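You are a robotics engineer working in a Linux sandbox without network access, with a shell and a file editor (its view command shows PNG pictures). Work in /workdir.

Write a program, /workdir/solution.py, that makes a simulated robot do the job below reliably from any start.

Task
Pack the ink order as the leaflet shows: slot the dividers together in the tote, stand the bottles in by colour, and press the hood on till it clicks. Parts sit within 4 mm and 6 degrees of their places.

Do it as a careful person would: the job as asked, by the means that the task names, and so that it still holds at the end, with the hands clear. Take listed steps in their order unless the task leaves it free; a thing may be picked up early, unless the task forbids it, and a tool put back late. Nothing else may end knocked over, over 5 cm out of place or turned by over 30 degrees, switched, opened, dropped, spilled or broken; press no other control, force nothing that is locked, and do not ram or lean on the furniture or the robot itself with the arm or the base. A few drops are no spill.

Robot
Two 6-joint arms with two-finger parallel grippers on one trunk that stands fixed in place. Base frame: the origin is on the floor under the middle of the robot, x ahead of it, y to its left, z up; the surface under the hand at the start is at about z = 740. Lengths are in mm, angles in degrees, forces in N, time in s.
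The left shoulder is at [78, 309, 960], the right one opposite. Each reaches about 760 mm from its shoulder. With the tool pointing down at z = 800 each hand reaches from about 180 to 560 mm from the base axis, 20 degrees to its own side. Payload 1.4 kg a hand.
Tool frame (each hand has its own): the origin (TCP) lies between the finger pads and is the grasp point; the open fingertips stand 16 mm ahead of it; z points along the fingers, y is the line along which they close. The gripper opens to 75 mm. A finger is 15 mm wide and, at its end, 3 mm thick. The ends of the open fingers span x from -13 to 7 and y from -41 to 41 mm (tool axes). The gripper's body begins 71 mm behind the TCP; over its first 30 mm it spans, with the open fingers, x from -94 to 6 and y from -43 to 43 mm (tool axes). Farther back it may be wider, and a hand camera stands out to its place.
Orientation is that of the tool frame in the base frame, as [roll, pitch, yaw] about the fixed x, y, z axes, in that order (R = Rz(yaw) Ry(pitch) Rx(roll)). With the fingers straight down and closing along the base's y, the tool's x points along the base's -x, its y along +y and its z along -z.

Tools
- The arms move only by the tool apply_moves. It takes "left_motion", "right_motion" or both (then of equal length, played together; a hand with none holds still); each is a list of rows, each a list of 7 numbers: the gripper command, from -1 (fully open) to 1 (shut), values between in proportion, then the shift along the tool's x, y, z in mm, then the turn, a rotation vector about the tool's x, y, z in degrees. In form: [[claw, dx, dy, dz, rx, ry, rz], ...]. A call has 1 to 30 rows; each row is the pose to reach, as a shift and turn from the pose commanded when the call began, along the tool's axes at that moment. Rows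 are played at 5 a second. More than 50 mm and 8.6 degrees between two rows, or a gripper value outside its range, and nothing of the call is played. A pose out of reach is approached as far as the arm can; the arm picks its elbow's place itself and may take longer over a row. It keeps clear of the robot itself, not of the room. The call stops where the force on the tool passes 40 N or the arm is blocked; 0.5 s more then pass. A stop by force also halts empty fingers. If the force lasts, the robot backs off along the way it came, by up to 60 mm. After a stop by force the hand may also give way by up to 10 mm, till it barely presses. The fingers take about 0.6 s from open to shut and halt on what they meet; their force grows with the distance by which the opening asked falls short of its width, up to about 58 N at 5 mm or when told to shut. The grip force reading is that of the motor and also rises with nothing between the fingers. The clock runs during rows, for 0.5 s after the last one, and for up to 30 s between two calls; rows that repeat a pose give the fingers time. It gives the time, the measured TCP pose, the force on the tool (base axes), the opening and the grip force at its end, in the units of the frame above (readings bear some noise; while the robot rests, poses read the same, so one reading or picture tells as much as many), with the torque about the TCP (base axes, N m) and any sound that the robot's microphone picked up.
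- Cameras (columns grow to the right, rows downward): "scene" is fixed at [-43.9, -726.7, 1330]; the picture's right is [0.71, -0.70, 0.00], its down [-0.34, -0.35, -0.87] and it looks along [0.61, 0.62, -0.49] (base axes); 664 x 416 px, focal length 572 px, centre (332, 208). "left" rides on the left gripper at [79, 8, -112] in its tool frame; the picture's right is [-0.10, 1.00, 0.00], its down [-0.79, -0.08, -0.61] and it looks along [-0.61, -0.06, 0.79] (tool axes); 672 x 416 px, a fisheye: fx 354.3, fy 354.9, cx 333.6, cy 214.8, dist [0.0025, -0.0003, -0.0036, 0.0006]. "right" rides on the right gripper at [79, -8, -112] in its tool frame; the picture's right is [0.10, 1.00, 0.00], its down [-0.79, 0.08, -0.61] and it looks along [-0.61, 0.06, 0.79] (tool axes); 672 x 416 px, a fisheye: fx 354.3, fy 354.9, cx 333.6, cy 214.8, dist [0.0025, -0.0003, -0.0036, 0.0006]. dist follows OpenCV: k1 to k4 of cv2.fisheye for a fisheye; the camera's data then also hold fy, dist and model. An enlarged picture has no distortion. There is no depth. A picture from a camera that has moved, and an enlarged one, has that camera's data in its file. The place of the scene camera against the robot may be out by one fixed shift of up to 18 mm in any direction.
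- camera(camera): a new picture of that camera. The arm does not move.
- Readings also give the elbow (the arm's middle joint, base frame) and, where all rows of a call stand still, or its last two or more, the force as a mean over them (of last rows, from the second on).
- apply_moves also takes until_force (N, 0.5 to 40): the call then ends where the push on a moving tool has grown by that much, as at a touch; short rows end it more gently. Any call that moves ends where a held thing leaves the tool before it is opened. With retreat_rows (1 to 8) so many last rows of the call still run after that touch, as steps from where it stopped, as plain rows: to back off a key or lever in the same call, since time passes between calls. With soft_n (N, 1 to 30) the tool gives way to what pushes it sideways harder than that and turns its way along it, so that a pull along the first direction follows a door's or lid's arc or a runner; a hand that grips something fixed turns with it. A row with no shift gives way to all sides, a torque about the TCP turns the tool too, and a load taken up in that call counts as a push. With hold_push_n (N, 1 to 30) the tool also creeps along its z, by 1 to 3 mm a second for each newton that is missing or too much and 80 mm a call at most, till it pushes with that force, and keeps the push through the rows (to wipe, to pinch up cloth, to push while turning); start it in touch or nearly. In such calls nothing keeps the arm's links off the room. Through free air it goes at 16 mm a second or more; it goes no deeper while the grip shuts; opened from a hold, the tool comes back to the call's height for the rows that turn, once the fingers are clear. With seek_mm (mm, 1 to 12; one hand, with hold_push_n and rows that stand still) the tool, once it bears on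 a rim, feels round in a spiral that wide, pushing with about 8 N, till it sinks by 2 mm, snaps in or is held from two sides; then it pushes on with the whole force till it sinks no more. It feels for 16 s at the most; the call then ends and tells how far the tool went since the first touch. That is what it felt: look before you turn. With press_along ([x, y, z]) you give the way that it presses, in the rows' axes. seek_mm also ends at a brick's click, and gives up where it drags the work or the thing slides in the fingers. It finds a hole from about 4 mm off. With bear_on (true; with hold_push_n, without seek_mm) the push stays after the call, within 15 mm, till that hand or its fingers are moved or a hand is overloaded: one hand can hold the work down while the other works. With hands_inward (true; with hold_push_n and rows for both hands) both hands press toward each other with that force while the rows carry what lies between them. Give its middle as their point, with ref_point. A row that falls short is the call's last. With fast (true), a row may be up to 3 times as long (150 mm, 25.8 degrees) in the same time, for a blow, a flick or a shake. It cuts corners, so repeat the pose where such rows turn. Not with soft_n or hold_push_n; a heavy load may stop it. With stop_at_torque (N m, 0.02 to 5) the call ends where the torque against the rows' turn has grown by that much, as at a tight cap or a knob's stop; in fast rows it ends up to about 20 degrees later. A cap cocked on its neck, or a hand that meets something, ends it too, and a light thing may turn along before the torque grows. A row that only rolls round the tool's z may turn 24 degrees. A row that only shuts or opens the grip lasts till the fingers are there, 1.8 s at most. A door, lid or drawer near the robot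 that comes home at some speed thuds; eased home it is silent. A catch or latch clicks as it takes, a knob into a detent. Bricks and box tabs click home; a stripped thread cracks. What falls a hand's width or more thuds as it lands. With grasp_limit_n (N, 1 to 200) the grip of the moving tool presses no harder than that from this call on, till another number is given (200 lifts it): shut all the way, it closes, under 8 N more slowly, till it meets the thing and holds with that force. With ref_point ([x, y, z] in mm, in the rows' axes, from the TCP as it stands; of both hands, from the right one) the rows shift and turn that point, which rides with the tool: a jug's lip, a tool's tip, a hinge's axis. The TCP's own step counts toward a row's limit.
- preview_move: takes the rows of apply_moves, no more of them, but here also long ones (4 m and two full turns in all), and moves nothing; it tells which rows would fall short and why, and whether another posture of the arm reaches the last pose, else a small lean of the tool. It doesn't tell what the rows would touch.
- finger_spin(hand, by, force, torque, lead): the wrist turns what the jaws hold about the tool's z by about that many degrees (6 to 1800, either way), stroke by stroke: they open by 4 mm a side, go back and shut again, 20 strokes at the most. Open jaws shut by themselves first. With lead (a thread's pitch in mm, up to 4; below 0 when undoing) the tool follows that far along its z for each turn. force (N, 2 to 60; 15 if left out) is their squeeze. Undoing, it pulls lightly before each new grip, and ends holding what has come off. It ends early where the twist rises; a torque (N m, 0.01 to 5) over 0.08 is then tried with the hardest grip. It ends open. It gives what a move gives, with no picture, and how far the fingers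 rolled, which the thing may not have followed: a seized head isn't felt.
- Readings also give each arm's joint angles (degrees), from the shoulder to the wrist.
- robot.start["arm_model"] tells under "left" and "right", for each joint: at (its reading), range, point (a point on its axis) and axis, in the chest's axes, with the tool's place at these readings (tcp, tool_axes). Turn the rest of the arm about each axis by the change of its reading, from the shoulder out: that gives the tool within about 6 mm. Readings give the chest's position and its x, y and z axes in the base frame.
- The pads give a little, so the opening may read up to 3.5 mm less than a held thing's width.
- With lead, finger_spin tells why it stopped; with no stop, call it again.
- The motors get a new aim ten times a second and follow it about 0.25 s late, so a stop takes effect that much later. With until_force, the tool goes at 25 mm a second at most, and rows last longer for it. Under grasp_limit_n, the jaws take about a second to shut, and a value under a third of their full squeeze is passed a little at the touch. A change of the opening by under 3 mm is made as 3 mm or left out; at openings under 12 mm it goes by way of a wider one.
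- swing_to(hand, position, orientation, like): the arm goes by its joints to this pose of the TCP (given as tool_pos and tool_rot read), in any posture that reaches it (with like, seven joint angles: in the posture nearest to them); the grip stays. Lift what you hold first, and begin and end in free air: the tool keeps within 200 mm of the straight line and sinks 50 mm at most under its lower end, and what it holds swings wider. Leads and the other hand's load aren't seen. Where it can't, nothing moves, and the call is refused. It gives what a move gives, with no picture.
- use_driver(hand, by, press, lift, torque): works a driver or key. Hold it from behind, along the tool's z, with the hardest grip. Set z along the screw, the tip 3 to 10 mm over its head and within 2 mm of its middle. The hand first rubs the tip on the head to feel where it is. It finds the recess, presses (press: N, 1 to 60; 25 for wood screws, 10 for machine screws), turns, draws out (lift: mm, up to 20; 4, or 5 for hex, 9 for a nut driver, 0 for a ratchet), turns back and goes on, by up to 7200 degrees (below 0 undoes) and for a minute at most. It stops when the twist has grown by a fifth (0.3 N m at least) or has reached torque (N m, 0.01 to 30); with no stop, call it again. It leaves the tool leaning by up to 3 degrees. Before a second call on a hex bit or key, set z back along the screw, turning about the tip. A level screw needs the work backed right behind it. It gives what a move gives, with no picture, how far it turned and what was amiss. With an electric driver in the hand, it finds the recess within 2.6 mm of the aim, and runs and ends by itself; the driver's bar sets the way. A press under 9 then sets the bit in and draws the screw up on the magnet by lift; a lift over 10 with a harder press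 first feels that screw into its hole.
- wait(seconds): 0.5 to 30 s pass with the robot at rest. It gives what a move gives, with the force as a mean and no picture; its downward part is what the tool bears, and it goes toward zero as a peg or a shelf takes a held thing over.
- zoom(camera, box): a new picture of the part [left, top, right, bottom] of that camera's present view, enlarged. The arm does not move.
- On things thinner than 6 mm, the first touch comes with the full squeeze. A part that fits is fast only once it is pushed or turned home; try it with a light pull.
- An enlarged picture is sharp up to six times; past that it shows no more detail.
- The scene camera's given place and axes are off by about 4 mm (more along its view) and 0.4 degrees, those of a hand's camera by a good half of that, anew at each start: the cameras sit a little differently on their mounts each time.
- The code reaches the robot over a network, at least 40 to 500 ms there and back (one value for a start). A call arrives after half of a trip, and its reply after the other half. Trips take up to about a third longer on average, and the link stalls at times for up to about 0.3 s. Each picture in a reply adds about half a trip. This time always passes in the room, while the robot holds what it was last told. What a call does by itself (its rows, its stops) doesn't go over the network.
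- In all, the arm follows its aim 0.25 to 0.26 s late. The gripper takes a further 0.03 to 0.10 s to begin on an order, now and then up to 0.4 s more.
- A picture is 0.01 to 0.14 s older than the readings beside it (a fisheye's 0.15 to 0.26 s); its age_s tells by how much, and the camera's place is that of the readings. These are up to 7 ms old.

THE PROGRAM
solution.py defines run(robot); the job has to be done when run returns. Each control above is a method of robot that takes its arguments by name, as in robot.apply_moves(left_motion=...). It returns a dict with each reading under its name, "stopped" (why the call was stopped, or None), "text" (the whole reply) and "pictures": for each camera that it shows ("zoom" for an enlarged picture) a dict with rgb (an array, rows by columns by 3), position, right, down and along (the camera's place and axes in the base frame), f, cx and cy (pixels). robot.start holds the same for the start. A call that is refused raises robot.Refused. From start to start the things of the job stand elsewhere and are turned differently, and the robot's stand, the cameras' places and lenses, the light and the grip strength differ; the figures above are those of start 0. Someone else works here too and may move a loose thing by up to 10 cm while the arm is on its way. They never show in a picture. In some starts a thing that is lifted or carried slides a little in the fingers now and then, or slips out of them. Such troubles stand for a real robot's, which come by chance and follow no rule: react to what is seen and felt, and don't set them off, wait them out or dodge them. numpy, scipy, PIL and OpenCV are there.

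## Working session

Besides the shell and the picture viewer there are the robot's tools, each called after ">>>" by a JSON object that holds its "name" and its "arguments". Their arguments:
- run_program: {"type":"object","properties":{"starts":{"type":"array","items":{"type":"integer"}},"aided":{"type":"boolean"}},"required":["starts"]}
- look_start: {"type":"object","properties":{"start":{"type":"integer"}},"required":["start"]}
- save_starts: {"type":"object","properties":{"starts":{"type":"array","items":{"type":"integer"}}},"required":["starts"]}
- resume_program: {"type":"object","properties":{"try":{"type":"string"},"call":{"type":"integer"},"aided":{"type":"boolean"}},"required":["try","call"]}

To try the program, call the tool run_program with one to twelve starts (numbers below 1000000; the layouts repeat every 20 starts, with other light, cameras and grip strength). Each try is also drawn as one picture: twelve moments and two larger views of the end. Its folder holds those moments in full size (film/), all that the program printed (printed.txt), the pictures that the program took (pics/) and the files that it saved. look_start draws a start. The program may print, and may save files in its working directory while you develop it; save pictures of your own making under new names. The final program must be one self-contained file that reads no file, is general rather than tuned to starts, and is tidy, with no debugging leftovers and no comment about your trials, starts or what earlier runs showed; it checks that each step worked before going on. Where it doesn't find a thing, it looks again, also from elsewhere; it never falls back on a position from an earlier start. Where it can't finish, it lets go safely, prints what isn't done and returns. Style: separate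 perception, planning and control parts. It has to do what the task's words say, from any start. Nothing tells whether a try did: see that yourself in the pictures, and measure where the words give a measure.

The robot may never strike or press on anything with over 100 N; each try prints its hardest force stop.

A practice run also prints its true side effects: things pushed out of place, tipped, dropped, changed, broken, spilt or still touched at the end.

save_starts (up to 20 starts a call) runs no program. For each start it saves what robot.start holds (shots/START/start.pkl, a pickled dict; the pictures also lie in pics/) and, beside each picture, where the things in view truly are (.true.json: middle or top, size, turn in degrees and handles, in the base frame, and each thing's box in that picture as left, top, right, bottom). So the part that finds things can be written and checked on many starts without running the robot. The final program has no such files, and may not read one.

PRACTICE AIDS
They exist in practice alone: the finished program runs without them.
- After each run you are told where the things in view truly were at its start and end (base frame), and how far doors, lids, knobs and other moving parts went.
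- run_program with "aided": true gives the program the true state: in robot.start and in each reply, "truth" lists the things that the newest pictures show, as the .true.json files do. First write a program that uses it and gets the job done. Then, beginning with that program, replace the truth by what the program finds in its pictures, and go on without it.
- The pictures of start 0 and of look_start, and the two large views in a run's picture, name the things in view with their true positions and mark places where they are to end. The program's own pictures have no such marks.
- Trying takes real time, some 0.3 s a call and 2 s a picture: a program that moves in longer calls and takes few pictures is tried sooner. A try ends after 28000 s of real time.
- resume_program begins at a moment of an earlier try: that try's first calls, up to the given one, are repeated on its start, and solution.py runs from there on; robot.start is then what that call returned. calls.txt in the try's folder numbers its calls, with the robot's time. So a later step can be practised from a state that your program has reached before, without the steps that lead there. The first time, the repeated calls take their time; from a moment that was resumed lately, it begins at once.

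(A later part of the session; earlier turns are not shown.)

```bash
cd /workdir && cat src/50_planning.py
```

```text
# =============================================================================
# Planning: grasps, clearances and paths.
# =============================================================================

AMPLE = 30.0            # a clearance beyond which more makes no difference
FINGER_CREDIT = 9.0     # the fingers may come this much closer to things than the rest of the hand
RELAY_COST = 45.0       # of setting a bottle down on its way
MISS_COST = 150.0       # of a grasp like one that has failed
BOTTLE_HANDS = {"right": 0, "left": 8}      # the cost of using each hand for a bottle
DIVIDER_OPENING, BOTTLE_OPENING, NARROW_OPENING, WIDE_OPENING, HOOD_OPENING = 18.0, 44.0, 38.0, 58.0, 36.0
TRUNK_FRONT = 200.0     # the tool stays ahead of this
# Changes of the joints that arch a path upward and tuck it in toward the shoulder, the smallest first.
DETOURS = sorted((np.array([0, -arch - tuck, 1.8 * tuck, -0.8 * tuck, 0, 0])
                  for tuck in (0, 6, 12, 20, 30) for arch in (0, 2, 4, 7, 10, 14)), key=lambda change: -change[1])


def obstacles(scene, *apart):
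    """What a hand must keep clear of, as (body, pose) pairs."""
    placed = [(thing.hull, thing.frame) for thing in scene.things if thing not in apart]
    return placed + [(LEAFLET_HULL, scene.tote.frame), (TRUNK_HULL, np.eye(4))]


def partner_body(hand):
    return hand_body(hand.partner.opening, 10), hand.partner.frame


def clearance(frames, points, placed):
    """For each pose, the least distance of the points that ride on it from the table and the bodies."""
    frames = np.asarray(frames)
    cloud = (points @ frames[:, :3, :3].transpose(0, 2, 1) + frames[:, None, :3, 3]).reshape(-1, 3)
    least = np.minimum(cloud[:, 2] - TABLE, AMPLE)
    for body, frame in placed:
        local = apply(inverse(frame), cloud)
        near = np.all((local > body.corners.min(0) - AMPLE) & (local < body.corners.max(0) + AMPLE), 1)
        if near.any():
            least[near] = np.minimum(least[near], body.clearance(local[near]))
    return least.reshape(len(frames), -1).min(1)


def hand_clearance(tools, opening, placed):
    fingers, rest = hand_probes(opening)
    return np.minimum(clearance(tools, fingers, placed) + FINGER_CREDIT, clearance(tools, rest, placed))


def within_reach(hand, tool, pivot, most=40):
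    """The joints for a pose, tipped toward the robot about a pivot if it is out of reach, and that tip."""
    outward = unit((tool[:3, 3] - hand.linkage.points[0]) * [1, 1, 0])
    tips = np.arange(0, most + 0.1, 0.5)
    joints, room = hand.joints_for([turned_about(tool, pivot, tip * np.cross(outward, UP)) for tip in tips])
    first = np.flatnonzero(room >= 1)
    return (joints[first[0]], tips[first[0]]) if len(first) else (None, np.inf)


def straight_path(hand, *goals, pivot=(0, 0, 0), step=10.0):
    """Joints along straight lines of the tool; pivot is in the tool frame."""
    tools = []
    for start, goal in zip((hand.frame, *goals), goals):
        change = offset(start, goal)
        count = int(max(np.linalg.norm(change[:3]), 3 * np.linalg.norm(change[3:])) / step) + 1
        tools += [nudge(start, change * share) for share in np.arange(1, count + 1) / count]
    path = [within_reach(hand, tool, apply(tool, pivot))[0] for tool in tools]
    if any(joints is None for joints in path):
        raise Failure(f"the {hand.side} hand cannot reach there")


def free_path(scene, hand, goal_joints):
    """Joints from here to the goal, by the least detour that clears the things."""
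    start, load = hand.joints, hand.load
    placed = obstacles(scene, load) + [partner_body(hand)]
    change = offset(hand.frame, hand.tool_at(goal_joints))
    count = int(max(np.linalg.norm(change[:3]) / 18, np.linalg.norm(change[3:]) / 3.5,
                    np.abs(goal_joints - start).max() / 4)) + 3
    share = np.linspace(0, 1, count + 1)
    progress = (1 - np.cos(np.pi * share)) / 2
    best = (-np.inf, None)
    direct = start + np.outer(progress, goal_joints - start)
    high = hand.joints_for(pose([400, hand.linkage.points[0, 1], TABLE + 280], tool_rotation(0, 20)))[0]
    upward = [(high - direct) * [0, 1, 1, 1, 1, 0] * part for part in (0.4, 0.7, 1)]
    for detour in DETOURS + upward:
        path = direct + np.minimum(1, 1.3 * np.sin(np.pi * share))[:, None] * detour
        if hand.linkage.room(path).min() < min(hand.linkage.room(direct).min(), 0):
            continue
        tools = np.array([hand.tool_at(joints) for joints in path])
        gaps = np.minimum(hand_clearance(tools, hand.opening, placed), tools[:, 0, 3] - TRUNK_FRONT)
        if load is not None:
            gaps = np.minimum(gaps, clearance(tools @ load.place, surface_points(load.hull), placed))
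        wanted = np.minimum(22, np.minimum(gaps[0] - 2 + 90 * progress, gaps[-1] - 2 + 90 * (1 - progress)))
        shortfall = np.min(gaps - wanted)
        if shortfall >= 0:
            return path[1:]
        if shortfall > best[0]:
            best = (shortfall, path[1:])
    if best[0] < -16:
        raise Failure(f"the {hand.side} hand has no free way")
    return best[1]


def surface_points(body):
    return np.vstack([body.corners, Body.outline(body, None, 15.0)[0]])


@dataclass
class End:
    """Where a thing is taken from or put: the poses that will do, each with its cost."""
    thing: object
    options: list
    top: float              # the hand must also reach the thing with its origin at this height
    others: tuple = ()      # obstacles besides the things


@dataclass
class Transfer:
    """One hand's way of taking a thing from where it is to a goal."""
    cost: float = np.inf
    hand: object = None
    thing: object = None
    source: np.ndarray = None   # the thing's pose, among those that look the same
    grip: np.ndarray = None     # the tool's pose in the thing's frame
    goal: np.ndarray = None
    opening: float = 0.0

    def poised(self, distance):
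        """The tool's pose some way short of its grip on the thing."""
        tool = self.thing.frame @ self.grip
        return shifted(tool, distance * unit(UP - tool[:3, 1] * tool[2, 1]))

    def keep_turn(self, anchor):
        """Of the thing's newly measured pose, keep only where one of its points is."""
        shift = apply(self.thing.frame, anchor) - apply(self.source, anchor)
        self.thing.move_to(shifted(self.source, shift), self.thing.holder)


def alike(frame, yaws, cost=0.0):
    return [(nudge(frame, [0, 0, 0, 0, 0, yaw]), cost) for yaw in yaws]


def rate_end(scene, hand, end, grips, opening):
    """For each grip the cost of the best option, by the room to move and to things, and that option."""
    frames, costs = (np.array(column) for column in zip(*end.options))
    tools = frames[:, None] @ np.array([grip for grip, _ in grips])
    raised = tools.copy()
    raised[..., 2, 3] += end.top - frames[:, None, 2, 3]
    joints, room = hand.joints_for(tools)
    room = np.minimum(room, hand.joints_for(raised)[1])
    gaps = np.zeros_like(room)
    if (room >= 1).any():
        gaps[room >= 1] = hand_clearance(tools[room >= 1], opening, [*obstacles(scene, end.thing), *end.others])
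    misses = sum(np.abs((tools - missed) / [0.25, 0.25, 0.25, 25]).max((2, 3)) < 1 for missed in scene.misses)
    costs = (costs[:, None] + MISS_COST * misses + np.where(gaps < 5, np.inf, 0.35 * np.maximum(24 - gaps, 0) ** 2)
             + 0.15 * np.maximum(22 - room, 0) ** 2
             + 0.04 * np.abs(joints[..., 5]) + 0.1 * np.abs(joints[..., 4] - 90))
    return costs.min(0), frames[costs.argmin(0)]


def plan_transfers(scene, hand_costs, sources, goals, grips, opening):
    """For each source and each goal the cheapest transfer; the grips come with their costs."""
    table = [[Transfer() for _ in goals] for _ in sources]
    for side, hand_cost in hand_costs.items():
        hand = scene.hands[side]
        rated = [[rate_end(scene, hand, end, grips, opening) for end in ends] for ends in (sources, goals)]
        for (i, (taking, taken)), (j, (putting, put)) in itertools.product(*map(enumerate, rated)):
            costs = hand_cost + taking + putting + [cost for _, cost in grips]
            k = costs.argmin()
            if costs[k] < table[i][j].cost:
                table[i][j] = Transfer(costs[k], hand, sources[i].thing, taken[k], grips[k][0], put[k], opening)
    return table


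def cheapest(*rows):
    return min(itertools.chain(*rows), key=lambda transfer: transfer.cost, default=Transfer())


def plan_route(scene, sources, stops, goals, hold, *relay_holds):
    """A bottle's transfer to a goal, or first to a stop on the table if that is better.

    A hold is a list of grips and the opening for them.
    """
    transfers = partial(plan_transfers, scene, BOTTLE_HANDS)
    direct = cheapest(*transfers(sources, goals, *hold))
    if direct.cost < RELAY_COST + 40:
        return direct
    onward = [cheapest(row).cost + RELAY_COST for row in transfers(stops, goals, *hold)]
    return cheapest([direct], *([replace(first, cost=first.cost + rest) for first, rest in zip(row, onward)]
                                for way in (hold, *relay_holds) for row in transfers(sources, stops, *way)))


def free_spots(scene, radius, *apart):
    """Places on the table with nothing within a radius."""
    spots = np.array([(x, y, TABLE) for x in range(360, 561, 50) for y in range(-476, 477, 56)], float)
    gaps = [body.clearance(apply(inverse(frame), spots + 10 * UP)) for body, frame in obstacles(scene, *apart)]
    return spots[np.min(gaps, 0) > radius]


def plan_set_down(scene, hand):
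    """A pose on the table for what a hand holds."""
    load = hand.load
    spots = free_spots(scene, np.linalg.norm(load.hull.corners[:, :2], axis=1).max() + 25, load)
    frames = [lying(spot + BOTTLE_RADIUS * UP, heading) @ upright([0, 0, -50], side) for spot in spots
              for heading in range(0, 360, 30) for side in (0, 180)] if load.colour in BOTTLES else []
    options = [(frame, 500) for frame in frames] + [option for spot in spots for option in alike(
        pose(spot), range(0, 360, 15), 0.1 * np.linalg.norm(spot - load.middle))]
    if options:
        costs, goals = rate_end(scene, hand, End(load, options, TABLE + 50), [(inverse(load.place), 0)], hand.opening)
        if np.isfinite(costs[0]):
            return goals[0]
    raise Failure(f"there is no place to set the {load.name} down")


def plan_divider(scene, dividers, seat, length):
    """A divider is gripped on its top edge between the slots, by fingers that lean along it.

    Far away it may be let go once it is in its guides, and go in leaning toward the robot.
    """
    spots = {LONG: {-85: 12, -70: 9, -25: 0, -12: 3, 0: 8, 12: 3, 25: 0}, SHORT: {-60: 11, -50: 9, -3: 0}}[length]
    grips = [(pose([x, 0, DIVIDER_HEIGHT - 10], tool_rotation(0, lean)), cost + 0.5 * abs(lean - 20))
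             for x, cost in spots.items() for lean in np.arange(5, 71, 2.5)]
    endings = [(0, 0, 0), (18, 0, 20), (34, 0, 30)]
    if length == LONG:
        endings += [(42, 0, 36)] + [(45, s * roll, 36 + 5 * roll) for roll in (4, 8, 10, 12) for s in (-1, 1)]
    options = [(frame @ pose([0, 0, height], turn([roll, 0, 0])), cost) for height, roll, cost in endings
               for frame, _ in alike(scene.tote.frame @ seat, (0, 180))]
    goal = End(None, options, TABLE + (TOTE_RIM if length == LONG else DIVIDER_TOP) + 5)
    sources = [End(divider, alike(divider.frame, (0, 180)), divider.frame[2, 3] + 20) for divider in dividers]
    return cheapest(*plan_transfers(scene, {"left": 0, "right": 25}, sources, [goal], grips, DIVIDER_OPENING))


def standing_end(bottle, position, yaws=range(-90, 91, 10)):
    in_tote = position[2] > TABLE + TOTE_FLOOR / 2 and (bottle is None or bottle.holder is not None)
    return End(bottle, alike(pose(position), yaws), TABLE + (DIVIDER_TOP + 10 if in_tote else 20))


def lying_end(bottle, middle, heading, cost=0.0):
    options = [(lying(middle, heading) @ upright(-BOTTLE_HULL.middle, side + roll), cost + 0.01 * roll ** 2)
               for side in (0, 180) for roll in range(-36, 37, 12)]
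    return End(bottle, options, middle[2] + 40)


CAP_GRIPS = [(pose(CAP_CENTRE + 3 * UP, tool_rotation(0, lean)), 0.025 * (lean - 20) ** 2)
             for lean in np.arange(10, 61, 2.5)]
SIDE_GRIPS = [(pose(CAP_CENTRE, tool_rotation(0, lean)) @ pose([0, 0, -7]), 0.1 * abs(lean - 60))
              for lean in (*range(-65, -34, 5), *range(35, 126, 5))]
BODY_GRIPS = [(pose([0, 0, z], tool_rotation(0, lean)) @ pose([0, 0, -6]), 40 + 0.2 * abs(lean - 110) + abs(z - 36))
              for z in (12, 36) for lean in range(70, 156, 7)]


def plan_bottle(scene, bottles, cells):
    """The next move of a standing bottle, toward the cell that is hardest to reach."""
    if not (bottles and cells):
        return Transfer()
    sources = [standing_end(bottle, bottle.frame[:3, 3]) for bottle in bottles]
    goals = [standing_end(None, apply(scene.tote.frame, cell)) for cell in cells]
    for goal in goals:
        goal.thing = next((bottle for bottle in bottles if bottle.holder is scene.tote), None)
    table = plan_transfers(scene, BOTTLE_HANDS, sources, goals, CAP_GRIPS, BOTTLE_OPENING)
    hardest = np.argmax([cheapest(column).cost for column in zip(*table)])
    stops = [standing_end(None, spot) for spot in free_spots(scene, BOTTLE_RADIUS + 28)]
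    return plan_route(scene, sources, stops, [goals[hardest]], (CAP_GRIPS, BOTTLE_OPENING))


def plan_centring(scene, bottle):
    """A grip on a bottle that stays in its cell."""
    end = standing_end(bottle, bottle.frame[:3, 3])
    return cheapest(*plan_transfers(scene, BOTTLE_HANDS, [end], [end], CAP_GRIPS, BOTTLE_OPENING))


def plan_raising(scene, bottle):
    """A lying bottle is gripped across its cap and stood up, or first laid down where that can be done."""
    heading = np.degrees(np.arctan2(bottle.frame[1, 2], bottle.frame[0, 2]))
    goals = [replace(standing_end(None, spot, range(-180, 180, 15)), thing=bottle)
             for spot in free_spots(scene, BOTTLE_RADIUS + 28, bottle)]
    spots = sorted(free_spots(scene, BOTTLE_HEIGHT / 2 + 25, bottle),
                   key=lambda spot: np.linalg.norm(spot - bottle.middle))
    stops = [lying_end(bottle, spot + BOTTLE_RADIUS * UP, way, 3 * rank)
             for rank, spot in enumerate(spots[:14]) for way in range(-90, 91, 45)]
    return plan_route(scene, [lying_end(bottle, bottle.middle, heading)], stops, goals,
                      (SIDE_GRIPS, NARROW_OPENING), (BODY_GRIPS, WIDE_OPENING))


def plan_clearing(scene, bottle):
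    """Take the nearest standing bottle that can be moved away from one that cannot be got at."""
    def distance(position):
        return np.linalg.norm(position[:2] - apply(bottle.frame, CAP_CENTRE)[:2])

    near = sorted((other for other in scene.bottles() if other.holder is None and other is not bottle
                   and not is_lying(other.frame) and distance(other.middle) < 170), key=lambda b: distance(b.middle))
    goals = [standing_end(None, spot) for spot in free_spots(scene, BOTTLE_RADIUS + 28) if distance(spot) > 190]
    sources = [standing_end(other, other.frame[:3, 3]) for other in near]
    table = plan_transfers(scene, BOTTLE_HANDS, sources, goals, CAP_GRIPS, BOTTLE_OPENING)
    return next((plan for plan in map(cheapest, table) if plan.hand), Transfer())


def plan_hood(scene):
    """The hood is gripped across its handle, by fingers that lean along it."""
    grips = [(pose([x, 0, HOOD_SIZE[2] + 18], tool_rotation(0, lean)), 0.4 * abs(x) + 0.5 * abs(lean - 15))
             for x in (0, -10, -18) for lean in np.arange(5, 76, 2.5)]
    source = End(scene.hood, alike(scene.hood.frame, (0, 180)), scene.hood.frame[2, 3] + 30)
    goal = End(scene.hood, alike(scene.tote.frame @ HOOD_SEAT, (0, 180)), TABLE + TOTE_FLOOR + BOTTLE_HEIGHT + 14)
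    return cheapest(*plan_transfers(scene, {"left": 0, "right": 8}, [source], [goal], grips, HOOD_OPENING))


def plan_press(scene, hands, point, others=()):
    """One of the hands, and its pose with the shut fingertips on a point."""
    grips = [(pose(rotation=tool_rotation(0, lean)) @ pose(-FINGERTIP), abs(lean - 10.0))
             for lean in np.arange(5, 51, 2.5)]
    end = End(None, alike(pose(point + 10 * UP), np.arange(-60, 61, 5)), point[2] + 25, others)
    best = cheapest(*plan_transfers(scene, {hand.side: 0 for hand in hands}, [end], [end], grips, 0))
    if best.hand is None:
        raise Failure("no hand can press there")
    return best.hand, shifted(best.goal @ best.grip, -10 * UP)


def plan_hood_press(scene, force):
    """A hand on each end of the hood: on its middle line, or as much nearer as it takes to bring a force to bear."""
    for x in (0, -18, -35, -50):
        posts = []
        for side, y in (("left", 78), ("right", -78)):
            point = apply(scene.tote.frame, [x, y, TOTE_FLANGE + HOOD_SIZE[2]])
            posts.append(plan_press(scene, [scene.hands[side]], point, [(hand_body(0), tool) for _, tool in posts]))
        if sum(hand.strength(hand.joints_for(tool)[0]) for hand, tool in posts) > force:
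            break
    return posts


@dataclass
class Gate:
    """A level that a point of a thing has to pass on its way in; poses are in the tote's frame."""
    key: list               # that point, in the thing's frame
    goal: np.ndarray        # the thing's pose as it passes
    tolerances: list = ()   # of its shift and turn about the point; the third is for the hovering height
    way: list = ()          # or else the poses by which it feels its way through
    aim: float = -7.0       # the height to go for
    passed: float = -2.0    # the height that counts as through
    slack: float = 0.0      # and how much higher, where two pushes get no farther


def divider_gates(seat, length, roll):
    """A divider goes in with its front raised and a little ahead, is drawn back to the wall, and is levelled."""
    end = length / 2

    def tipped(along, ahead, level, tip):
        lifted = seat @ pose([ahead + along, 0, level - TOTE_FLOOR], turn([roll, 0, 0]) @ turn([0, -tip, 0]))
        return lifted @ pose([-along, 0, 0])

    if length == LONG:
        first = Gate([-end, 0, 0], tipped(-end, 3, TOTE_RIM, 4), [2, 1.5, 3, 2, 1.3, 0.9])
        stations = [(-4, 3, 3.2), (-3, -7, 0.5) if abs(roll) > 5 else (-3, -12, 1)]
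    else:
        first = Gate([0, 0, 0], tipped(0, 4.5, DIVIDER_TOP, 5.5), [2.5, 1.5, 3, 1.5, 2, 1.5])
        stations = [(4, 4, 5), (-4, 2, 4.5), (-3, -14, 2)]
    way = [tipped(end, ahead, TOTE_RIM + level, tip) for ahead, level, tip in stations]
    return [first, Gate([end, 0, 0], tipped(end, 0, TOTE_RIM, 0), way=way)]


def mouth_gate(seat):
    return Gate([0, 0, 0], shifted(seat, DIVIDER_HEIGHT * UP), [1.1, 1.1, 3, 2, 2, 30])


def floor_gate(seat):
    return Gate([0, 0, 0], seat, [1.0, 1.0, 4, 1.2, 1.2, 30], aim=-1.0, passed=3.0, slack=9.0)


def hood_gates(seat, corner):
    """The hood goes on with one corner lowered and a little outside, is drawn against the tote, and is levelled."""
    outward = np.array([*corner, 0])
    key = outward * [TOTE_OUTSIDE[1], TOTE_OUTSIDE[0], 0]

    def tipped(outside, level, share):
        shift = outside * outward + (level + TOTE_RIM - TOTE_FLANGE) * UP
        return seat @ pose(key + shift, turn(share * np.cross(UP, outward * [4.7, 6.7, 0]))) @ pose(-key)

    stations = [(4.5, -12, 1), (-3.5, -13, 1), (-3, -13.5, 0.35), (-1.5, -14, 0)]
    return [Gate(key, tipped(4.5, 0, 1), [2.5, 2.5, 3, 1.5, 1.5, 1.2]),
            Gate(-key, tipped(0, 0, 0), way=[tipped(*station) for station in stations], passed=-6.0)]


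def plan_hood_routes(scene, hand, seat):
    """The hood's gates for the corners that may go first: those on the hand's side, with room to move, are best."""
    rated = []
    for corner in itertools.product((-1, 1), repeat=2):
        gates = hood_gates(seat, corner)
        frames = scene.tote.frame @ np.array([gates[0].goal, *gates[1].way])
        room = hand.joints_for(frames @ inverse(hand.load.place))[1].min()
        rated.append((room - 3 * corner[0] * (room > 3), gates))
    rated.sort(key=lambda item: -item[0])
    return [gates for rank, (merit, gates) in enumerate(rated[:3]) if merit > 0 or not rank]
```

```bash
cd /workdir && cat src/60_control.py
```

```text
# =============================================================================
# Control: one hand, on joints that are soft, stick and have play.
# =============================================================================

JOINT_SCATTER = np.array([0.12, 0.3, 0.5, 0.2, 0.12, 0.15])     # of the places where the joints stop
STIFFNESS = np.radians([80, 80, 80, 12, 12, 12]) * 1000         # in N mm a degree
MOST_BEND = 16.0        # of the three parallel joints together; with much more the arm counts as blocked
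SWIVEL_PLAY = 0.3
SHOULDER = np.eye(6)[1]
WIDE_VIEW = [70, 0, 600, 60]


class Slipped(Failure):
    def __init__(self, thing):
        super().__init__(f"the {thing.name} slipped out of the fingers")
        self.thing = thing


class Trail:
    """Learns how far each joint stops from its aim: a sag, and a dead band against its motion."""

    def __init__(self):
        self.state = np.c_[np.zeros(6), [0.25, 0.85, 0.45, 0.5, 0.42, 0.45]]
        self.doubt = np.array([np.diag([0.1, 0.1]) ** 2] * 6)

    def lead(self, directions):
        return self.state[:, 0] + directions * self.state[:, 1]

    def unsettle(self, by):
        self.doubt[:, 0, 0] += np.square(by)

    def learn(self, lag, directions):
        self.unsettle(0.04)
        for joint in np.flatnonzero(directions):
            slope, doubt = np.array([1, directions[joint]]), self.doubt[joint]
            gain = doubt @ slope / (slope @ doubt @ slope + JOINT_SCATTER[joint] ** 2)
            self.state[joint] += gain * np.clip(lag[joint] - slope @ self.state[joint], -1, 1)
            doubt -= np.outer(gain, slope @ doubt)


class Hand:
    def __init__(self, robot, side, calibration):
        self.robot, self.side, self.calibration = robot, side, calibration
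        self.linkage = calibration.linkages[side]
        self._take(robot.start)
        self.aim, self.aim_known = self.read, True
        self.mount = self.stated_mount = inverse(self.read) @ View(robot.start["pictures"][side]).camera
        self.trail = Trail()
        self.play = 0.0                 # where the first joint stands in its play
        self.stuck = np.zeros(6)        # the ways that joints failed to go at the last step
        self.claw, self.load, self.partner = -1.0, None, None
        self.gripped = None             # the load's pose in the hand as the fingers closed
        self.heard = ""

    @property
    def frame(self):
        return self.tool_at(self.joints)

    @property
    def camera(self):
        return self.frame @ self.mount

    def tool_at(self, joints):
        return self.calibration.tool(self.side, joints)

    def joints_for(self, tools):
        return self.calibration.joints(self.side, tools)

    def _take(self, reply):
        angles = Rotation.from_euler("xyz", reply[f"{self.side}_tool_rot"], degrees=True)
        self.read = pose(reply[f"{self.side}_tool_pos"], angles.as_matrix())
        self.joints = self.linkage.solve(self.read)[0]
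        self.opening = float(reply[f"{self.side}_grip_width"])
        self.force = np.array(reply[f"{self.side}_wrist_force"], float)
        self.reply = reply

    def _call(self, control, **arguments):
        try:
            reply = control(**arguments)
        except self.robot.Refused as refusal:
            raise Failure(f"the robot refused a call: {refusal}") from refusal
        self.heard += "".join(line for line in reply["text"].splitlines() if line.startswith("heard"))
        return reply

    def look(self, points=None):
        """A picture of the whole view below the fingers, or an enlarged one of some points."""
        box = WIDE_VIEW if points is None else self._box(points)
        return View(self._call(self.robot.zoom, camera=self.side, box=box)["pictures"]["zoom"])

    def _box(self, points):
        lens = View(self.robot.start["pictures"][self.side])
        seen = apply(inverse(self.camera), points)
        flat = seen[:, :2] / np.maximum(seen[:, 2:], 1)
        middle, half = (flat.min(0) + flat.max(0)) / 2, np.ptp(flat, axis=0).max() / 2 + 0.03
        left, right = lens.project([[middle[0] + s * half, middle[1], 1] for s in (-1, 1)])
        row = (left[1] + right[1]) / 2
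        if half > 0.9 or row < 10 or left[0] < 0 or right[0] > lens.size[0]:
            return WIDE_VIEW
        return [int(left[0]), int(row) - 10, int(right[0]), int(row) + 10]

    def _play(self, aims):
        """Send the joints' aims, a row each.  Tells why the call stopped, if it did."""
        poses = [self.linkage.forward(aim)[0] for aim in aims]
        before, rows = self.joints, []
        for target in poses:
            start = rows[-1] if rows else self.aim
            change = offset(start, target)
            count = int(max(np.linalg.norm(change[:3]) / 45, np.linalg.norm(change[3:]) / 8)) + 1
            rows += [nudge(start, change * (k + 1) / count) for k in range(count)]
        stopped = None
        while rows and not stopped:
            batch, rows = rows[:30], rows[30:]
            motion = [[self.claw, *map(float, offset(self.aim, row))] for row in batch]
            reply = self._call(self.robot.apply_moves, **{f"{self.side}_motion": motion})
            for hand in (self, self.partner):
                hand._take(reply)
            stopped, self.aim = reply["stopped"], batch[-1]
            for hand in (self, self.partner) if stopped else [self] if "out of reach" in reply["text"] else ():
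                hand.aim, hand.aim_known = hand.read, False
        swivel, self.stuck = self.joints[0] - before[0], np.zeros(6)
        self.play = np.clip(self.play + swivel, -SWIVEL_PLAY / 2, SWIVEL_PLAY / 2)
        for hand in (self, self.partner):
            hand.check_load()
        return stopped

    def check_load(self):
        if self.load is not None and self.opening < self.load.width / 3:
            lost, self.load = self.load, None
            lost.move_to(lost.frame)
            raise Slipped(lost)

    def _droop(self, joints):
        """How far the joints give under the load's weight."""
        return self.load.weight * self.give(joints, (0, 0, 0)) if self.load else 0

    def _lead(self, joints, directions):
        return self.trail.lead(directions) - self._droop(joints)

    def _learn(self, directions):
        if self.aim_known:
            self.trail.learn(self.linkage.solve(self.aim)[0] - self.joints + self._droop(self.joints), directions)

    def follow(self, path, touching=False):
        """Go through these joint angles, with each aim led by the joint's dead band."""
        aims, last, directions = [], self.joints, np.zeros(6)
        for joints in path:
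            directions = np.clip(directions + (joints - last) / 0.15, -1, 1)
            aims.append(joints + self._lead(joints, directions))
            last = joints
        stopped = self._play(aims + aims[-1:])
        if not touching:
            self._learn(np.trunc(directions))
        return stopped

    def step(self, change, touching=False):
        """Turn some joints a little, and leave the others stuck where they are."""
        before, directions = self.joints, np.sign(change)
        lead, lag = self._lead(before, directions), self.linkage.solve(self.aim)[0] - before
        farther = directions * np.maximum(directions * lead, directions * lag)
        start = before + np.where(self.stuck * directions > 0, farther, lead)
        start[0] += (directions[0] * SWIVEL_PLAY / 2 - self.play) * abs(directions[0])
        count = int(np.abs(change).max() / 0.8) + 1
        self._play([start + change * min(k, count) / count for k in range(1, count + 2)])
        moved = directions * (self.joints - before)
        self.stuck = directions * (moved < 0.4 * np.abs(change))
        if not touching:
            self._learn(directions * (moved > 0.2))

    def creep(self, miss, touching=False):
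        """Make miss(joints), a vector of errors in units of their tolerances, smaller.

        Every joint that moves adds some error, so only those move that are worth it.
        Tells whether any did.
        """
        now, slopes = miss(self.joints), slopes_of(lambda change: miss(self.joints + change), 6)
        scatter = np.sum(slopes ** 2, 0) * JOINT_SCATTER ** 2
        best = (np.inf, np.zeros(6))
        for chosen in itertools.product((0, 1), repeat=6):
            used = slopes * chosen
            change = -np.linalg.solve(used.T @ used + 0.01 * np.eye(6), used.T @ now)
            cost = np.sum((used @ change + now) ** 2) + scatter @ chosen + 0.01 * change @ change
            if cost < best[0] and self.linkage.room(self.joints + change) > -3:
                best = (cost, change)
        if best[1].any():
            self.step(best[1], touching)
        return best[1].any()

    def give(self, joints, point=FINGERTIP):
        """How far the joints give in a posture for each newton with which a point of the tool bears down."""
        levers = -slopes_of(lambda change: apply(self.tool_at(joints + change), point), 6)[2]
        return np.degrees(levers) / STIFFNESS

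    def strength(self, joints):
        """The most force with which the fingertips can bear down."""
        return MOST_BEND / abs(self.give(joints)[1:4].sum())

    def push(self, joints, force):
        """Bear down with the fingertips in a posture, by aiming each joint beyond it as far as that takes."""
        bend = min(force, self.strength(joints)) * self.give(joints)
        start, end = self.linkage.solve(self.aim)[0], joints + bend + self.trail.lead(np.clip(bend, -1, 1))
        count = int(np.abs(end - start).max() / 0.8) + 1
        return self._play([start + (end - start) * min(k, count) / count for k in range(1, count + 4)])

    def lowered(self, joints, rider, height):
        """The joints after the shoulder alone has brought a frame that rides on the tool to a height."""
        here, there = ((self.tool_at(joints + angle * SHOULDER) @ rider)[2, 3] for angle in (0, 1))
        return joints + SHOULDER * (height - here) / (there - here)

    def set_opening(self, opening):
        self.claw = 1 - 2 * opening / FULL_OPENING
        self._play([self.linkage.solve(self.aim)[0]] * 2)

    def reset_aim(self):
        """After a stop the commanded pose is not known; in free air, command one outright."""
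        if not self.aim_known:
            aim, angles = self.read, Rotation.from_matrix(self.read[:3, :3]).as_euler("xyz", degrees=True)
            try:
                self._take(self._call(
                    self.robot.swing_to, hand=self.side, position=aim[:3, 3].tolist(), orientation=angles.tolist(),
                    like=list(map(float, self.reply[f"{self.side}_joint angles"]))))
            except Failure:
                return
            self.aim, self.aim_known = aim, not self.reply["stopped"]
```

```bash
cd /workdir && sed -n 1,300p src/70_job.py
```

```text
# =============================================================================
# Control: the job, step by step.
# =============================================================================

# Places for the left hand, as position, heading and lean; the right one takes their mirror images.
# These are relative to the tote's foot:
TOTE_VIEWS = [([-65, 115, 240], -20, 20), ([-120, 60, 250], -15, 25), ([-70, 190, 250], -45, 30)]
RACK_VIEWS = [([-55, 260, 240], 0, 20), ([-110, 330, 250], -10, 20), ([-100, 200, 250], 20, 25)]
WATCH = {LONG: ([-160, 130, 200], -35, 45), SHORT: ([-70, 225, 235], -60, 50)}
HOOD_WATCH = [([-160, 130, 250], -35, 45), ([-70, 225, 250], -60, 50)]
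# and these are in the base frame:
PARKED = ([370, 340, 990], 0, 10)
ASIDE = ([330, 480, 1000], 20, 10)
HOOD_VIEWS = [([480, 450, 980], 15, 20), ([380, 430, 1000], 10, 12), ([440, 300, 1000], 0, 18),
              ([400, 520, 1000], 30, 15)]
BOTTLE_VIEWS = [([410, 340, 1000], 0, 14), ([520, 340, 985], 0, 22), ([440, 450, 1000], -25, 20),
                ([440, 200, 1000], 15, 20), ([310, 320, 1000], 0, 5), ([400, 450, 1000], 30, 15),
                ([340, 120, 1000], -25, 10)]
HOVER = 6.0             # the height over a gate from which a thing is aimed
CLEAR = TABLE + 125     # the height over which nothing stands
ATTEMPTS = 20


class Job:
    def __init__(self, robot):
        calibration = Calibration({side: Linkage(robot.start, side) for side in ("left", "right")})
        self.hands = self.left, self.right = [Hand(robot, side, calibration) for side in ("left", "right")]
        self.left.partner, self.right.partner = self.right, self.left
        self.scene = Scene(calibration, {"left": self.left, "right": self.right})
        self.tote = self.scene.tote
        self.setbacks = 0           # how often the present step has failed
        self.plan = None            # the transfer that it last took in hand

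    # ---- moving about ----

    def travel(self, hand, tool, pivot=(0, 0, 0)):
        hand.reset_aim()
        joints, _ = within_reach(hand, tool, apply(tool, pivot))
        if joints is None:
            raise Failure(f"the {hand.side} hand cannot reach there")
        if np.abs(joints - hand.joints).max() > 2 and hand.follow(free_path(self.scene, hand, joints)):
            raise Failure(f"the {hand.side} hand met something on its way")

    def stand(self, hand, place, origin=(0, 0, 0)):
        (x, y, z), heading, lean = place
        side = 1 if hand is self.left else -1
        self.travel(hand, pose(np.add(origin, [x, side * y, z]), tool_rotation(side * heading, lean)))

    def stand_by_tote(self, hand, place):
        self.stand(hand, place, self.tote.frame[:3, 3])

    def rise(self, hand, height, pivot=(0, 0, 0)):
        if hand.follow(straight_path(hand, shifted(hand.frame, height * UP), pivot=pivot)):
            raise Failure(f"the {hand.side} hand was held back")

    def get_clear(self, hand):
        """Lift a hand, with what it holds, over everything."""
        points = apply(hand.frame, np.vstack(hand_probes(hand.opening)))
        if hand.load:
            points = np.vstack([points, apply(hand.load.frame, hand.load.hull.corners)])
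        if points[:, 2].min() < CLEAR:
            self.rise(hand, CLEAR + 10 - points[:, 2].min())

    def steer(self, hand, locate, goal, tolerances, rounds):
        """Creep until the tool is at goal(), which locate() brings up to date.  Tells whether it is."""
        for attempt in range(rounds + 1):
            locate()

            def miss(joints):
                return offset(goal(), hand.tool_at(joints)) / tolerances

            if np.abs(miss(hand.joints)).max() <= 1:
                return True
            if attempt == rounds or not hand.creep(miss):
                return False

    # ---- gripping ----

    def poise(self, plan, distance):
        plan.thing.move_to(plan.source, plan.thing.holder)
        plan.hand.claw = 1 - 2 * plan.opening / FULL_OPENING
        self.travel(plan.hand, plan.poised(distance))

    def grasp(self, plan):
        hand, thing = plan.hand, plan.thing
        hand.set_opening(0)
        if not max(thing.width - 3.5, 1) < hand.opening < thing.width + 1.5:
            hand.set_opening(plan.opening)
            self.scene.misses.append(plan.poised(0))
            if thing.colour in BOTTLES:
                self.scene.forget(thing)
            raise Failure(f"the fingers did not close on the {thing.name}")
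        thing.move_to(thing.frame, hand)
        hand.load, hand.gripped, self.plan = thing, thing.place, plan
        hand.trail.unsettle(0.15)

    def release(self, hand, opening, holder):
        hand.load.move_to(hand.load.frame, holder)
        hand.load = None
        hand.set_opening(opening)
        hand.trail.unsettle(0.15)

    def set_down(self, hand, goal):
        """Set the load down on the table."""
        load = hand.load
        tool = goal @ inverse(load.place)
        self.travel(hand, shifted(tool, 30 * UP), load.place[:3, 3])
        self.see_held(hand)
        tool = goal @ inverse(load.place)
        hand.follow(straight_path(hand, shifted(tool, 20 * UP), shifted(tool, -5 * UP), step=3.0), touching=True)
        self.release(hand, load.width + 14, None)
        load.move_to(shifted(load.frame, (goal[2, 3] - load.frame[2, 3]) * UP))
        self.get_clear(hand)

    def let_go(self):
        """Set down what the hands hold."""
        for hand in self.hands:
            if hand.load:
                self.stand(hand.partner, PARKED)
                self.set_down(hand, plan_set_down(self.scene, hand))

    # ---- putting things in their places ----

    def height_over(self, thing, gate):
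        return apply(thing.frame, gate.key)[2] - apply(self.tote.frame @ gate.goal, gate.key)[2]

    def enter(self, hand, locate, gate):
        """Lower the load through a gate.  Tells whether it went in.

        Only the shoulder moves on the way in, so the place where the load will cross the
        gate's level is known beforehand; the other joints set that place while it hovers.
        """
        load, patience, pushes = hand.load, 0, 0
        for _ in range(24):
            rider, target = load.place @ pose(gate.key), self.tote.frame @ gate.goal @ pose(gate.key)
            level, height = target[2, 3], self.height_over(load, gate)

            def miss(joints):
                errors = offset(target, hand.tool_at(hand.lowered(joints, rider, level)) @ rider)
                errors[2] = (hand.tool_at(joints) @ rider)[2, 3] - level - HOVER
                return errors / gate.tolerances

            def lower(to):
                hand.step(hand.lowered(hand.joints, rider, level + to) - hand.joints, touching=height < 2 or to < 0)

            aligned = np.abs(np.delete(miss(hand.joints), 2)).max() <= 1 + 0.1 * patience
            if height < gate.passed + gate.slack * (pushes >= 2) and (pushes or aligned or height < -2):
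                return True
            if pushes >= 4:     # it rests on something that was not foreseen
                return False
            if height < 2 and (pushes >= 2 or not pushes and not aligned):
                lower(HOVER + 2)
                patience, pushes = 0 if pushes else patience + 1, 0
            elif (height < 2 or aligned and height < 3 * HOVER or patience >= 6
                  or not hand.creep(miss, touching=gate.passed > 0)):
                lower(gate.aim)
                pushes += 1
            else:
                patience, pushes = patience + 1, 0
            locate()
        return False

    def feel_through(self, hand, locate, gate):
        """Lead the load along a gate's way; the soft wrist lets it slide along what it meets."""
        tools = [self.tote.frame @ frame @ inverse(hand.load.place) for frame in gate.way]
        hand.follow(straight_path(hand, *tools, step=2.5), touching=True)
        locate()
        return self.height_over(hand.load, gate) < gate.passed

    def hover(self, hand, gate, height):
        """Carry the load to some height over a gate."""
        self.travel(hand, shifted(self.tote.frame @ gate.goal, height * UP) @ inverse(hand.load.place),
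                    apply(hand.load.place, gate.key))

    def insert(self, hand, locate, *routes):
        """Pass the load through the gates of a route; where one is missed, begin anew by the next route."""
        routes = (5 * routes)[:5]
        for gates, following in zip(routes, routes[1:]):
            locate()
            if all((self.feel_through if gate.way else self.enter)(hand, locate, gate) for gate in gates):
                return
            starts = [shifted(self.tote.frame @ route[0].goal, 2 * HOVER * UP) for route in (gates, following)]
            hand.follow(straight_path(hand, *(np.array(starts) @ inverse(hand.load.place))), touching=True)
        raise Failure(f"the {hand.load.name} did not go in")

    def sink(self, hand, goal, level_at, end_at):
        """Take the load down in line with a pose, from one height over it to another."""
        frame = self.tote.frame @ goal
        level_at = min(level_at, hand.load.frame[2, 3] - frame[2, 3])
        tools = [shifted(frame, height * UP) @ inverse(hand.load.place) for height in (level_at, end_at)]
        hand.follow(straight_path(hand, *tools, step=4.0), touching=True)

    def seated(self, frame, seat):
        errors = offset(self.tote.frame @ seat, frame)
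        return np.abs(errors[:2]).max() < 4 and errors[2] < 2 and np.abs(errors[3:5]).max() < 3.5

    def bear_down(self, posts, most):
        """Press with the fingertips of (hand, pose) pairs, by turns and up to a force each.  Tells of a click."""
        for hand, tool in posts:
            hand.follow(straight_path(hand, shifted(tool, -4 * UP), step=3.0), touching=True)
            hand.heard = ""
        clicked = False
        for force, (hand, tool) in itertools.product(np.arange(6, most + 1, 4), posts):
            sunk = (apply(hand.frame, FINGERTIP) - apply(tool, FINGERTIP)) * UP
            stopped = hand.push(hand.joints_for(shifted(tool, sunk))[0], force)
            clicked = "snap" in hand.heard or "click" in hand.heard
            if clicked or stopped:
                break
        for hand, _ in posts:
            hand.push(hand.joints, 0)
        for hand, _ in posts:
            self.rise(hand, 45)
        return clicked

    # ---- finding things ----

    def look_for(self, name, hand, find, places, origin=(0, 0, 0)):
        for place in places:
            self.stand(hand, place, origin)
            if find(hand, hand.look()):
                return
        raise Failure(f"the {name} was not found")

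    def survey(self):
        """Find the tote with each hand's camera, and then the other things."""
        def find_tote(hand, view):
            self.scene.fix_on_fingers(hand, view)
            return self.scene.fix_on_tote(hand, view, 0.48)

        self.look_for("tote", self.right, find_tote, TOTE_VIEWS, self.tote.frame[:3, 3])
        self.survey_bottles(self.right)
        self.stand_by_tote(self.right, WATCH[LONG])
        self.scene.fix_on_tote(self.right, self.right.look())
        self.look_for("tote", self.left, find_tote, TOTE_VIEWS, self.tote.frame[:3, 3])
        self.look_for("rack", self.left, self.scene.find_rack, RACK_VIEWS, self.tote.frame[:3, 3])
        self.look_for("hood", self.left, self.scene.find_hood, HOOD_VIEWS)

    def survey_bottles(self, hand):
        """Look over a hand's side of the table until as many bottles of each colour are known as there are cells."""
        for place in BOTTLE_VIEWS:
            self.stand(hand, place)
            view = hand.look()
            self.scene.fix_on_tote(hand, view)
            self.scene.find_bottles(hand, view, toppled=self.setbacks > 0)
            if self.scene.all_found():
                return

    def inspect_cells(self):
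        """Look into the tote, from several sides if a bottle is missing."""
        self.stand(self.left, PARKED)
        for place in TOTE_VIEWS:
            self.stand_by_tote(self.right, place)
            view = self.right.look()
            if self.scene.fix_on_tote(self.right, view):
                self.scene.find_packed(self.right, view)
                if not self.scene.missing_colours():
                    return

    def watch(self, watcher, thing, guesses=None):
        """Measure a thing against the tote, both in one picture."""
        points = np.vstack([apply(t.frame, t.body.corners) for t in (self.tote, thing)])
        for own in ([3, 3, 3, 1.5, 1.5, 1.5], [8, 8, 8, 5, 5, 3]):
            view = watcher.look(points)
            if self.scene.fix_on_tote(watcher, view, loose=thing) and self.scene.measure(
                    watcher, view, thing, own, 0.25, guesses, 0 if guesses else 4):
                return thing.frame
        raise Failure(f"the {thing.name} could not be seen at the tote")

    def see_held(self, hand):
        """Measure the tote, and a held bottle, in the hand's own picture."""
        view = hand.look()
        self.scene.fix_on_tote(hand, view)
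        if hand.load.colour in BOTTLES:
            self.scene.measure_held(hand, view)

    # ---- dividers ----

    def take_divider(self, plan):
        hand, scene = plan.hand, self.scene

        def locate():
            if not scene.measure(hand, hand.look(), plan.thing.holder or plan.thing, [2, 2, 1, 0.3, 0.3, 1], 0.3):
                raise Failure(f"the {plan.thing.name} is not where it was")

        self.poise(plan, 55)
        self.steer(hand, locate, partial(plan.poised, 34), [4, 2, 4, 2, 2, 2], 3)
        self.steer(hand, locate, partial(plan.poised, 0), [2.5, 1.5, 2.5, 1.2, 1.5, 1.2], 3)
        self.grasp(plan)
        self.rise(hand, 35)

    def set_divider(self, plan, seat, length):
        hand, watcher, divider = plan.hand, plan.hand.partner, plan.thing
        _, _, height, roll, _, _ = offset(self.tote.frame @ seat, plan.goal)
        gates, locate = divider_gates(seat, length, roll), partial(self.watch, watcher, divider)
        self.hover(hand, gates[0], 3 * HOVER)
        self.see_held(hand)
        self.stand_by_tote(watcher, WATCH[length])
        self.insert(hand, locate, gates)
```

```bash
cd /workdir && sed -n 300,600p src/70_job.py
```

```text
        self.insert(hand, locate, gates)
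        goal = shifted(seat, height * UP)
        for overshoot in (3, 7, 12) if height < 40 else ():
            self.sink(hand, goal, TOTE_RIM - TOTE_FLOOR - 20 - height, -overshoot)
            if self.seated(locate(), goal):
                break
        if abs(roll) > 5:
            self.right_up(hand, seat)
        else:
            self.release(hand, DIVIDER_OPENING, self.tote)
        self.rise(hand, max(45 - height, 30))

    def right_up(self, hand, seat):
        """Let a leaning divider go, and push it upright with the finger that it leans on."""
        across = (self.tote.frame @ seat)[:3, 1]
        gap = across @ ((self.tote.frame @ seat)[:3, 3] - hand.frame[:3, 3])
        self.release(hand, 12, self.tote)
        beyond = shifted(hand.frame, (gap + 4.5 * np.sign(gap)) * across)
        hand.follow(straight_path(hand, beyond, step=2.0), touching=True)

    def settle(self, divider, watcher, seat, length):
        """See that a divider stands on the tote's floor; push it down if it does not."""
        for _ in range(4):
            self.stand_by_tote(watcher, WATCH[length])
            guesses = [shifted(self.tote.frame @ seat, height * UP) for height in range(0, 50, 9)]
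            if self.seated(self.watch(watcher, divider, guesses + [divider.frame]), seat):
                divider.place = seat
                return
            raised = np.sign(divider.frame[2, 0]) * (abs(divider.frame[2, 0]) > 0.03)
            along = 68 * raised or (20 if length == LONG else 0)
            hand, tool = plan_press(self.scene, self.hands, apply(divider.frame, [along, 0, DIVIDER_HEIGHT]))
            self.stand(hand.partner, PARKED)
            hand.claw = 1.0
            self.travel(hand, shifted(tool, 25 * UP))
            self.steer(hand, lambda: self.scene.fix_on_tote(hand, hand.look()), lambda: shifted(tool, 6 * UP),
                       [1.5, 1.5, 3, 3, 3, 3], 4)
            self.bear_down([(hand, tool)], 10)
            self.stand(watcher.partner, PARKED)
        raise Failure(f"the {divider.name} does not stand on the tote's floor")

    def trace_divider(self, divider, seat, length):
        """A divider that has slipped is in its guides in the tote, or back in the rack."""
        self.stand(self.left, PARKED)
        self.stand_by_tote(self.right, WATCH[length])
        view = self.right.look()
        self.scene.fix_on_tote(self.right, view)
        guesses = [shifted(self.tote.frame @ seat, height * UP) for height in range(0, 50, 9)]
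        if self.scene.measure(self.right, view, divider, [3, 3, 4, 3, 3, 2], 0.45, guesses, 0):
            divider.move_to(divider.frame, self.tote)
            self.scene.add(divider)
        else:
            divider.move_to(self.plan.source, self.scene.rack)

    def fetch_divider(self, seat, length):
        scene = self.scene
        if self.setbacks:
            self.stand(self.right, PARKED)
            self.look_for("rack", self.left, scene.find_rack, RACK_VIEWS, self.tote.frame[:3, 3])
        waiting = [d for d in scene.dividers if d.holder is scene.rack and d.body is DIVIDERS[length]]
        plan = plan_divider(scene, waiting, seat, length)
        if plan.hand is None:
            raise Failure("no way was found to put a divider in")
        if plan.hand is self.right:
            self.stand(self.left, ASIDE)
        else:
            self.stand_by_tote(self.right, WATCH[length])
        self.take_divider(plan)

    def pack_divider(self, seat, length):
        if self.plan and self.plan.thing.holder is None:
            self.trace_divider(self.plan.thing, seat, length)
        if not self.plan or self.plan.thing.holder is self.scene.rack:
            self.fetch_divider(seat, length)
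        plan = self.plan
        if (self.tote.frame @ seat)[:3, 0] @ plan.goal[:3, 0] < 0:
            seat = seat @ upright([0, 0, 0], 180)
        if plan.hand.load:
            self.set_divider(plan, seat, length)
        self.settle(plan.thing, plan.hand.partner, seat, length)

    # ---- bottles ----

    def take_bottle(self, plan):
        hand, bottle, scene = plan.hand, plan.thing, self.scene
        bottle.width = 2 * (BOTTLE_RADIUS if plan.opening == WIDE_OPENING else CAP_RADIUS)

        def locate(strict=True):
            view = hand.look()
            if bottle.holder is self.tote:
                scene.fix_on_tote(hand, view)
            elif scene.measure(hand, view, bottle, [1, 4, 4, 3, 0.3, 0.1] if is_lying(bottle.frame)
                               else [3, 3, 1, 0.3, 0.3, 0.1], 0.35):
                plan.keep_turn(plan.grip[:3, 3])
            elif strict:
                scene.forget(bottle)
                raise Failure(f"the {bottle.name} is not where it was")

        self.stand(hand.partner, PARKED)
        if is_lying(bottle.frame):      # take aim from over the standing ones, and go straight down between them
            self.poise(plan, 120)
            self.steer(hand, partial(locate, strict=False), partial(plan.poised, 115), [9, 9, 12, 4, 4, 4], 2)
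            hand.follow(straight_path(hand, plan.poised(100), plan.poised(45)))
        else:
            self.poise(plan, 45)
        self.steer(hand, locate, partial(plan.poised, 40), [9, 9, 12, 4, 4, 4], 2)
        hand.follow(straight_path(hand, plan.poised(28), plan.poised(0)))
        self.steer(hand, partial(locate, strict=False), partial(plan.poised, 0), [3, 2.5, 2.5, 2, 2.5, 4], 3)
        self.grasp(plan)

    def move_bottle(self, plan):
        hand, goal = plan.hand, inverse(self.tote.frame) @ plan.goal
        self.take_bottle(plan)
        self.rise(hand, BOTTLE_HEIGHT + 15, hand.load.place[:3, 3])
        if np.all(np.abs(goal[:2, 3]) < TOTE_INSIDE):
            gate = mouth_gate(upright(nearest_cell(goal), yaw_of(goal)))
            self.hover(hand, gate, 42)
            self.insert(hand, partial(self.see_held, hand), [gate])
            self.set_bottle(hand)
        else:
            self.set_down(hand, plan.goal)

    def set_bottle(self, hand):
        """Stand a held bottle in the middle of the cell that it is in, and measure where it has come to stand."""
        bottle = hand.load
        place = inverse(self.tote.frame) @ bottle.frame
        seat = upright(nearest_cell(place), yaw_of(place))
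        self.sink(hand, seat, 55, HOVER + 2)
        self.insert(hand, partial(self.see_held, hand), [floor_gate(seat)])
        self.release(hand, BOTTLE_OPENING - 4, self.tote)
        bottle.place = seat
        self.rise(hand, 45)
        view = hand.look()
        if self.scene.fix_on_tote(hand, view, loose=bottle):
            self.scene.measure_packed(hand, view, bottle)

    def centre_bottles(self):
        """Set anew the bottles that stand off the middle of their cells."""
        for bottle in self.scene.bottles():
            while self.scene.is_off_centre(bottle):
                bottle.corrections += 1
                plan = plan_centring(self.scene, bottle)
                if plan.hand:
                    self.take_bottle(plan)
                    self.rise(plan.hand, 2 * HOVER)
                    self.set_bottle(plan.hand)

    def next_bottle_move(self, colour):
        """A bottle that is wrong in the tote comes first, then one that stands, then one that lies."""
        scene = self.scene
        waiting = sorted((bottle for bottle in scene.bottles([colour]) if not scene.is_packed(bottle)),
                         key=lambda bottle: -bottle.sightings)
        standing = [bottle for bottle in waiting if not is_lying(bottle.frame)]
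        standing = [bottle for bottle in standing if bottle.holder is self.tote][:1] or standing
        cells = [cell for cell in CELLS[colour] if scene.bottle_in(cell) in (None, *standing)]
        plans = itertools.chain([plan_bottle(scene, standing, cells)],
                                (plan_raising(scene, bottle) for bottle in waiting if is_lying(bottle.frame)),
                                (plan_clearing(scene, bottle) for bottle in waiting))
        plan = next((plan for plan in plans if plan.hand), None)
        if plan is None:
            raise Failure(f"no way was found to put a {COLOUR_NAMES[colour]} bottle in" if waiting
                          else f"a {COLOUR_NAMES[colour]} bottle was not found")
        return plan

    def pack_bottles(self, colour):
        def complete():
            return sum(map(self.scene.is_packed, self.scene.bottles([colour]))) == len(CELLS[colour])

        self.let_go()
        self.stand(self.left, PARKED)
        self.survey_bottles(self.right)
        if self.setbacks:
            self.inspect_cells()
        if self.setbacks and colour in self.scene.missing_colours():
            self.stand(self.right, PARKED)
            self.survey_bottles(self.left)
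        for _ in range(14):
            if complete():
                self.inspect_cells()
                self.centre_bottles()
                if complete():
                    return
            self.move_bottle(self.next_bottle_move(colour))
            self.centre_bottles()
        raise Failure(f"the {COLOUR_NAMES[colour]} bottles are not all in their cells")

    # ---- hood ----

    def take_hood(self, plan):
        hand, hood = plan.hand, plan.thing

        def locate():
            if not self.scene.measure(hand, hand.look(), hood, [3, 3, 1, 0.3, 0.3, 1], 0.25, body=HANDLE):
                raise Failure("the hood is not where it was")
            plan.keep_turn(np.subtract(HANDLE_CENTRE, [HANDLE_SIZE[0], 0, 0]))

        self.poise(plan, 60)
        self.steer(hand, locate, partial(plan.poised, 52), [8, 5, 8, 3, 3, 3], 2)
        hand.follow(straight_path(hand, plan.poised(30), plan.poised(2)))
        self.steer(hand, lambda: None, partial(plan.poised, 0), [2, 3, 3, 2, 2, 2], 3)
        self.grasp(plan)
        self.rise(hand, max(CLEAR - 15 - hood.frame[2, 3], 40))

    def fetch_hood(self):
        self.stand(self.right, PARKED)
        if self.scene.hood.holder is None:
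            self.look_for("hood", self.left, self.scene.find_hood, HOOD_VIEWS)
        plan = plan_hood(self.scene)
        if plan.hand is None:
            raise Failure("no way was found to put the hood on")
        self.stand(plan.hand.partner, PARKED)
        self.take_hood(plan)

    def set_hood(self, plan):
        hand, watcher, hood = plan.hand, plan.hand.partner, plan.thing
        routes = plan_hood_routes(self.scene, hand, inverse(self.tote.frame) @ plan.goal)
        self.hover(hand, routes[0][0], 65)
        for place in HOOD_WATCH:
            self.stand_by_tote(watcher, place)
            self.watch(watcher, hood)
        self.hover(hand, routes[0][0], 3 * HOVER)
        self.insert(hand, partial(self.watch, watcher, hood), *routes)
        self.release(hand, HOOD_OPENING, self.tote)
        self.rise(hand, 45)

    def hood_sits(self):
        """Whether the hood rests level on the tote's flange, by the mean of two views."""
        hood, errors = self.scene.hood, []
        self.stand(self.left, PARKED)
        for place in HOOD_WATCH[::-1]:
            self.stand_by_tote(self.right, place)
            errors.append(offset(self.tote.frame, self.watch(self.right, hood))[:3] - HOOD_SEAT[:3, 3])
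        return np.abs(np.mean(errors, 0)).max() < 4 and angle_between(hood.frame[:3, 2], UP) < 3.5

    def press_hood(self):
        """Both hands press on the hood's top, with more in reserve after each setback."""
        self.stand(self.right, PARKED)
        posts = plan_hood_press(self.scene, 32 + 4 * self.setbacks)
        for hand, tool in posts:
            hand.claw = 1.0
            self.travel(hand, shifted(tool, 30 * UP))
        if not self.bear_down(posts, 22):
            raise Failure("the hood did not click")

    def close_tote(self):
        hood = self.scene.hood
        if hood.holder is None or hood.holder is self.tote and not self.hood_sits():
            self.fetch_hood()
        if hood.holder in self.hands:
            self.set_hood(self.plan)
            if not self.hood_sits():
                raise Failure("the hood does not sit on the tote")
        self.press_hood()

    # ---- the whole ----

    def steps(self):
        return [("finding the things", self.survey),
                *[(f"divider {number}", partial(self.pack_divider, *seat))
                  for number, seat in enumerate(DIVIDER_SEATS, 1)],
                *[(f"the {name} bottles", partial(self.pack_bottles, colour)) for colour, name in COLOUR_NAMES.items()],
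                ("the hood", self.close_tote)]

    def persist(self, name, step):
        """Do a step; where it fails, lift the hands clear and take it up again.  Tells whether it was done."""
        self.plan = None
        for self.setbacks in range(ATTEMPTS):
            try:
                for hand in self.hands if self.setbacks else ():
                    self.get_clear(hand)
                step()
                return True
            except (Failure, np.linalg.LinAlgError) as failure:
                print(f"Setback with {name}: {failure}.")
                if isinstance(failure, Slipped):
                    self.scene.forget(failure.thing)
        return False

    def withdraw(self):
        for hand in self.hands:
            self.get_clear(hand)
        self.let_go()
        for hand in self.hands:
            self.stand(hand, PARKED)


def run(robot):
    job = Job(robot)
    steps = job.steps()
    while steps and job.persist(*steps[0]):
        steps.pop(0)
    job.persist("withdrawing", job.withdraw)
    print("Not done: " + ", ".join(name for name, _ in steps) + "." if steps else "The order is packed.")
```

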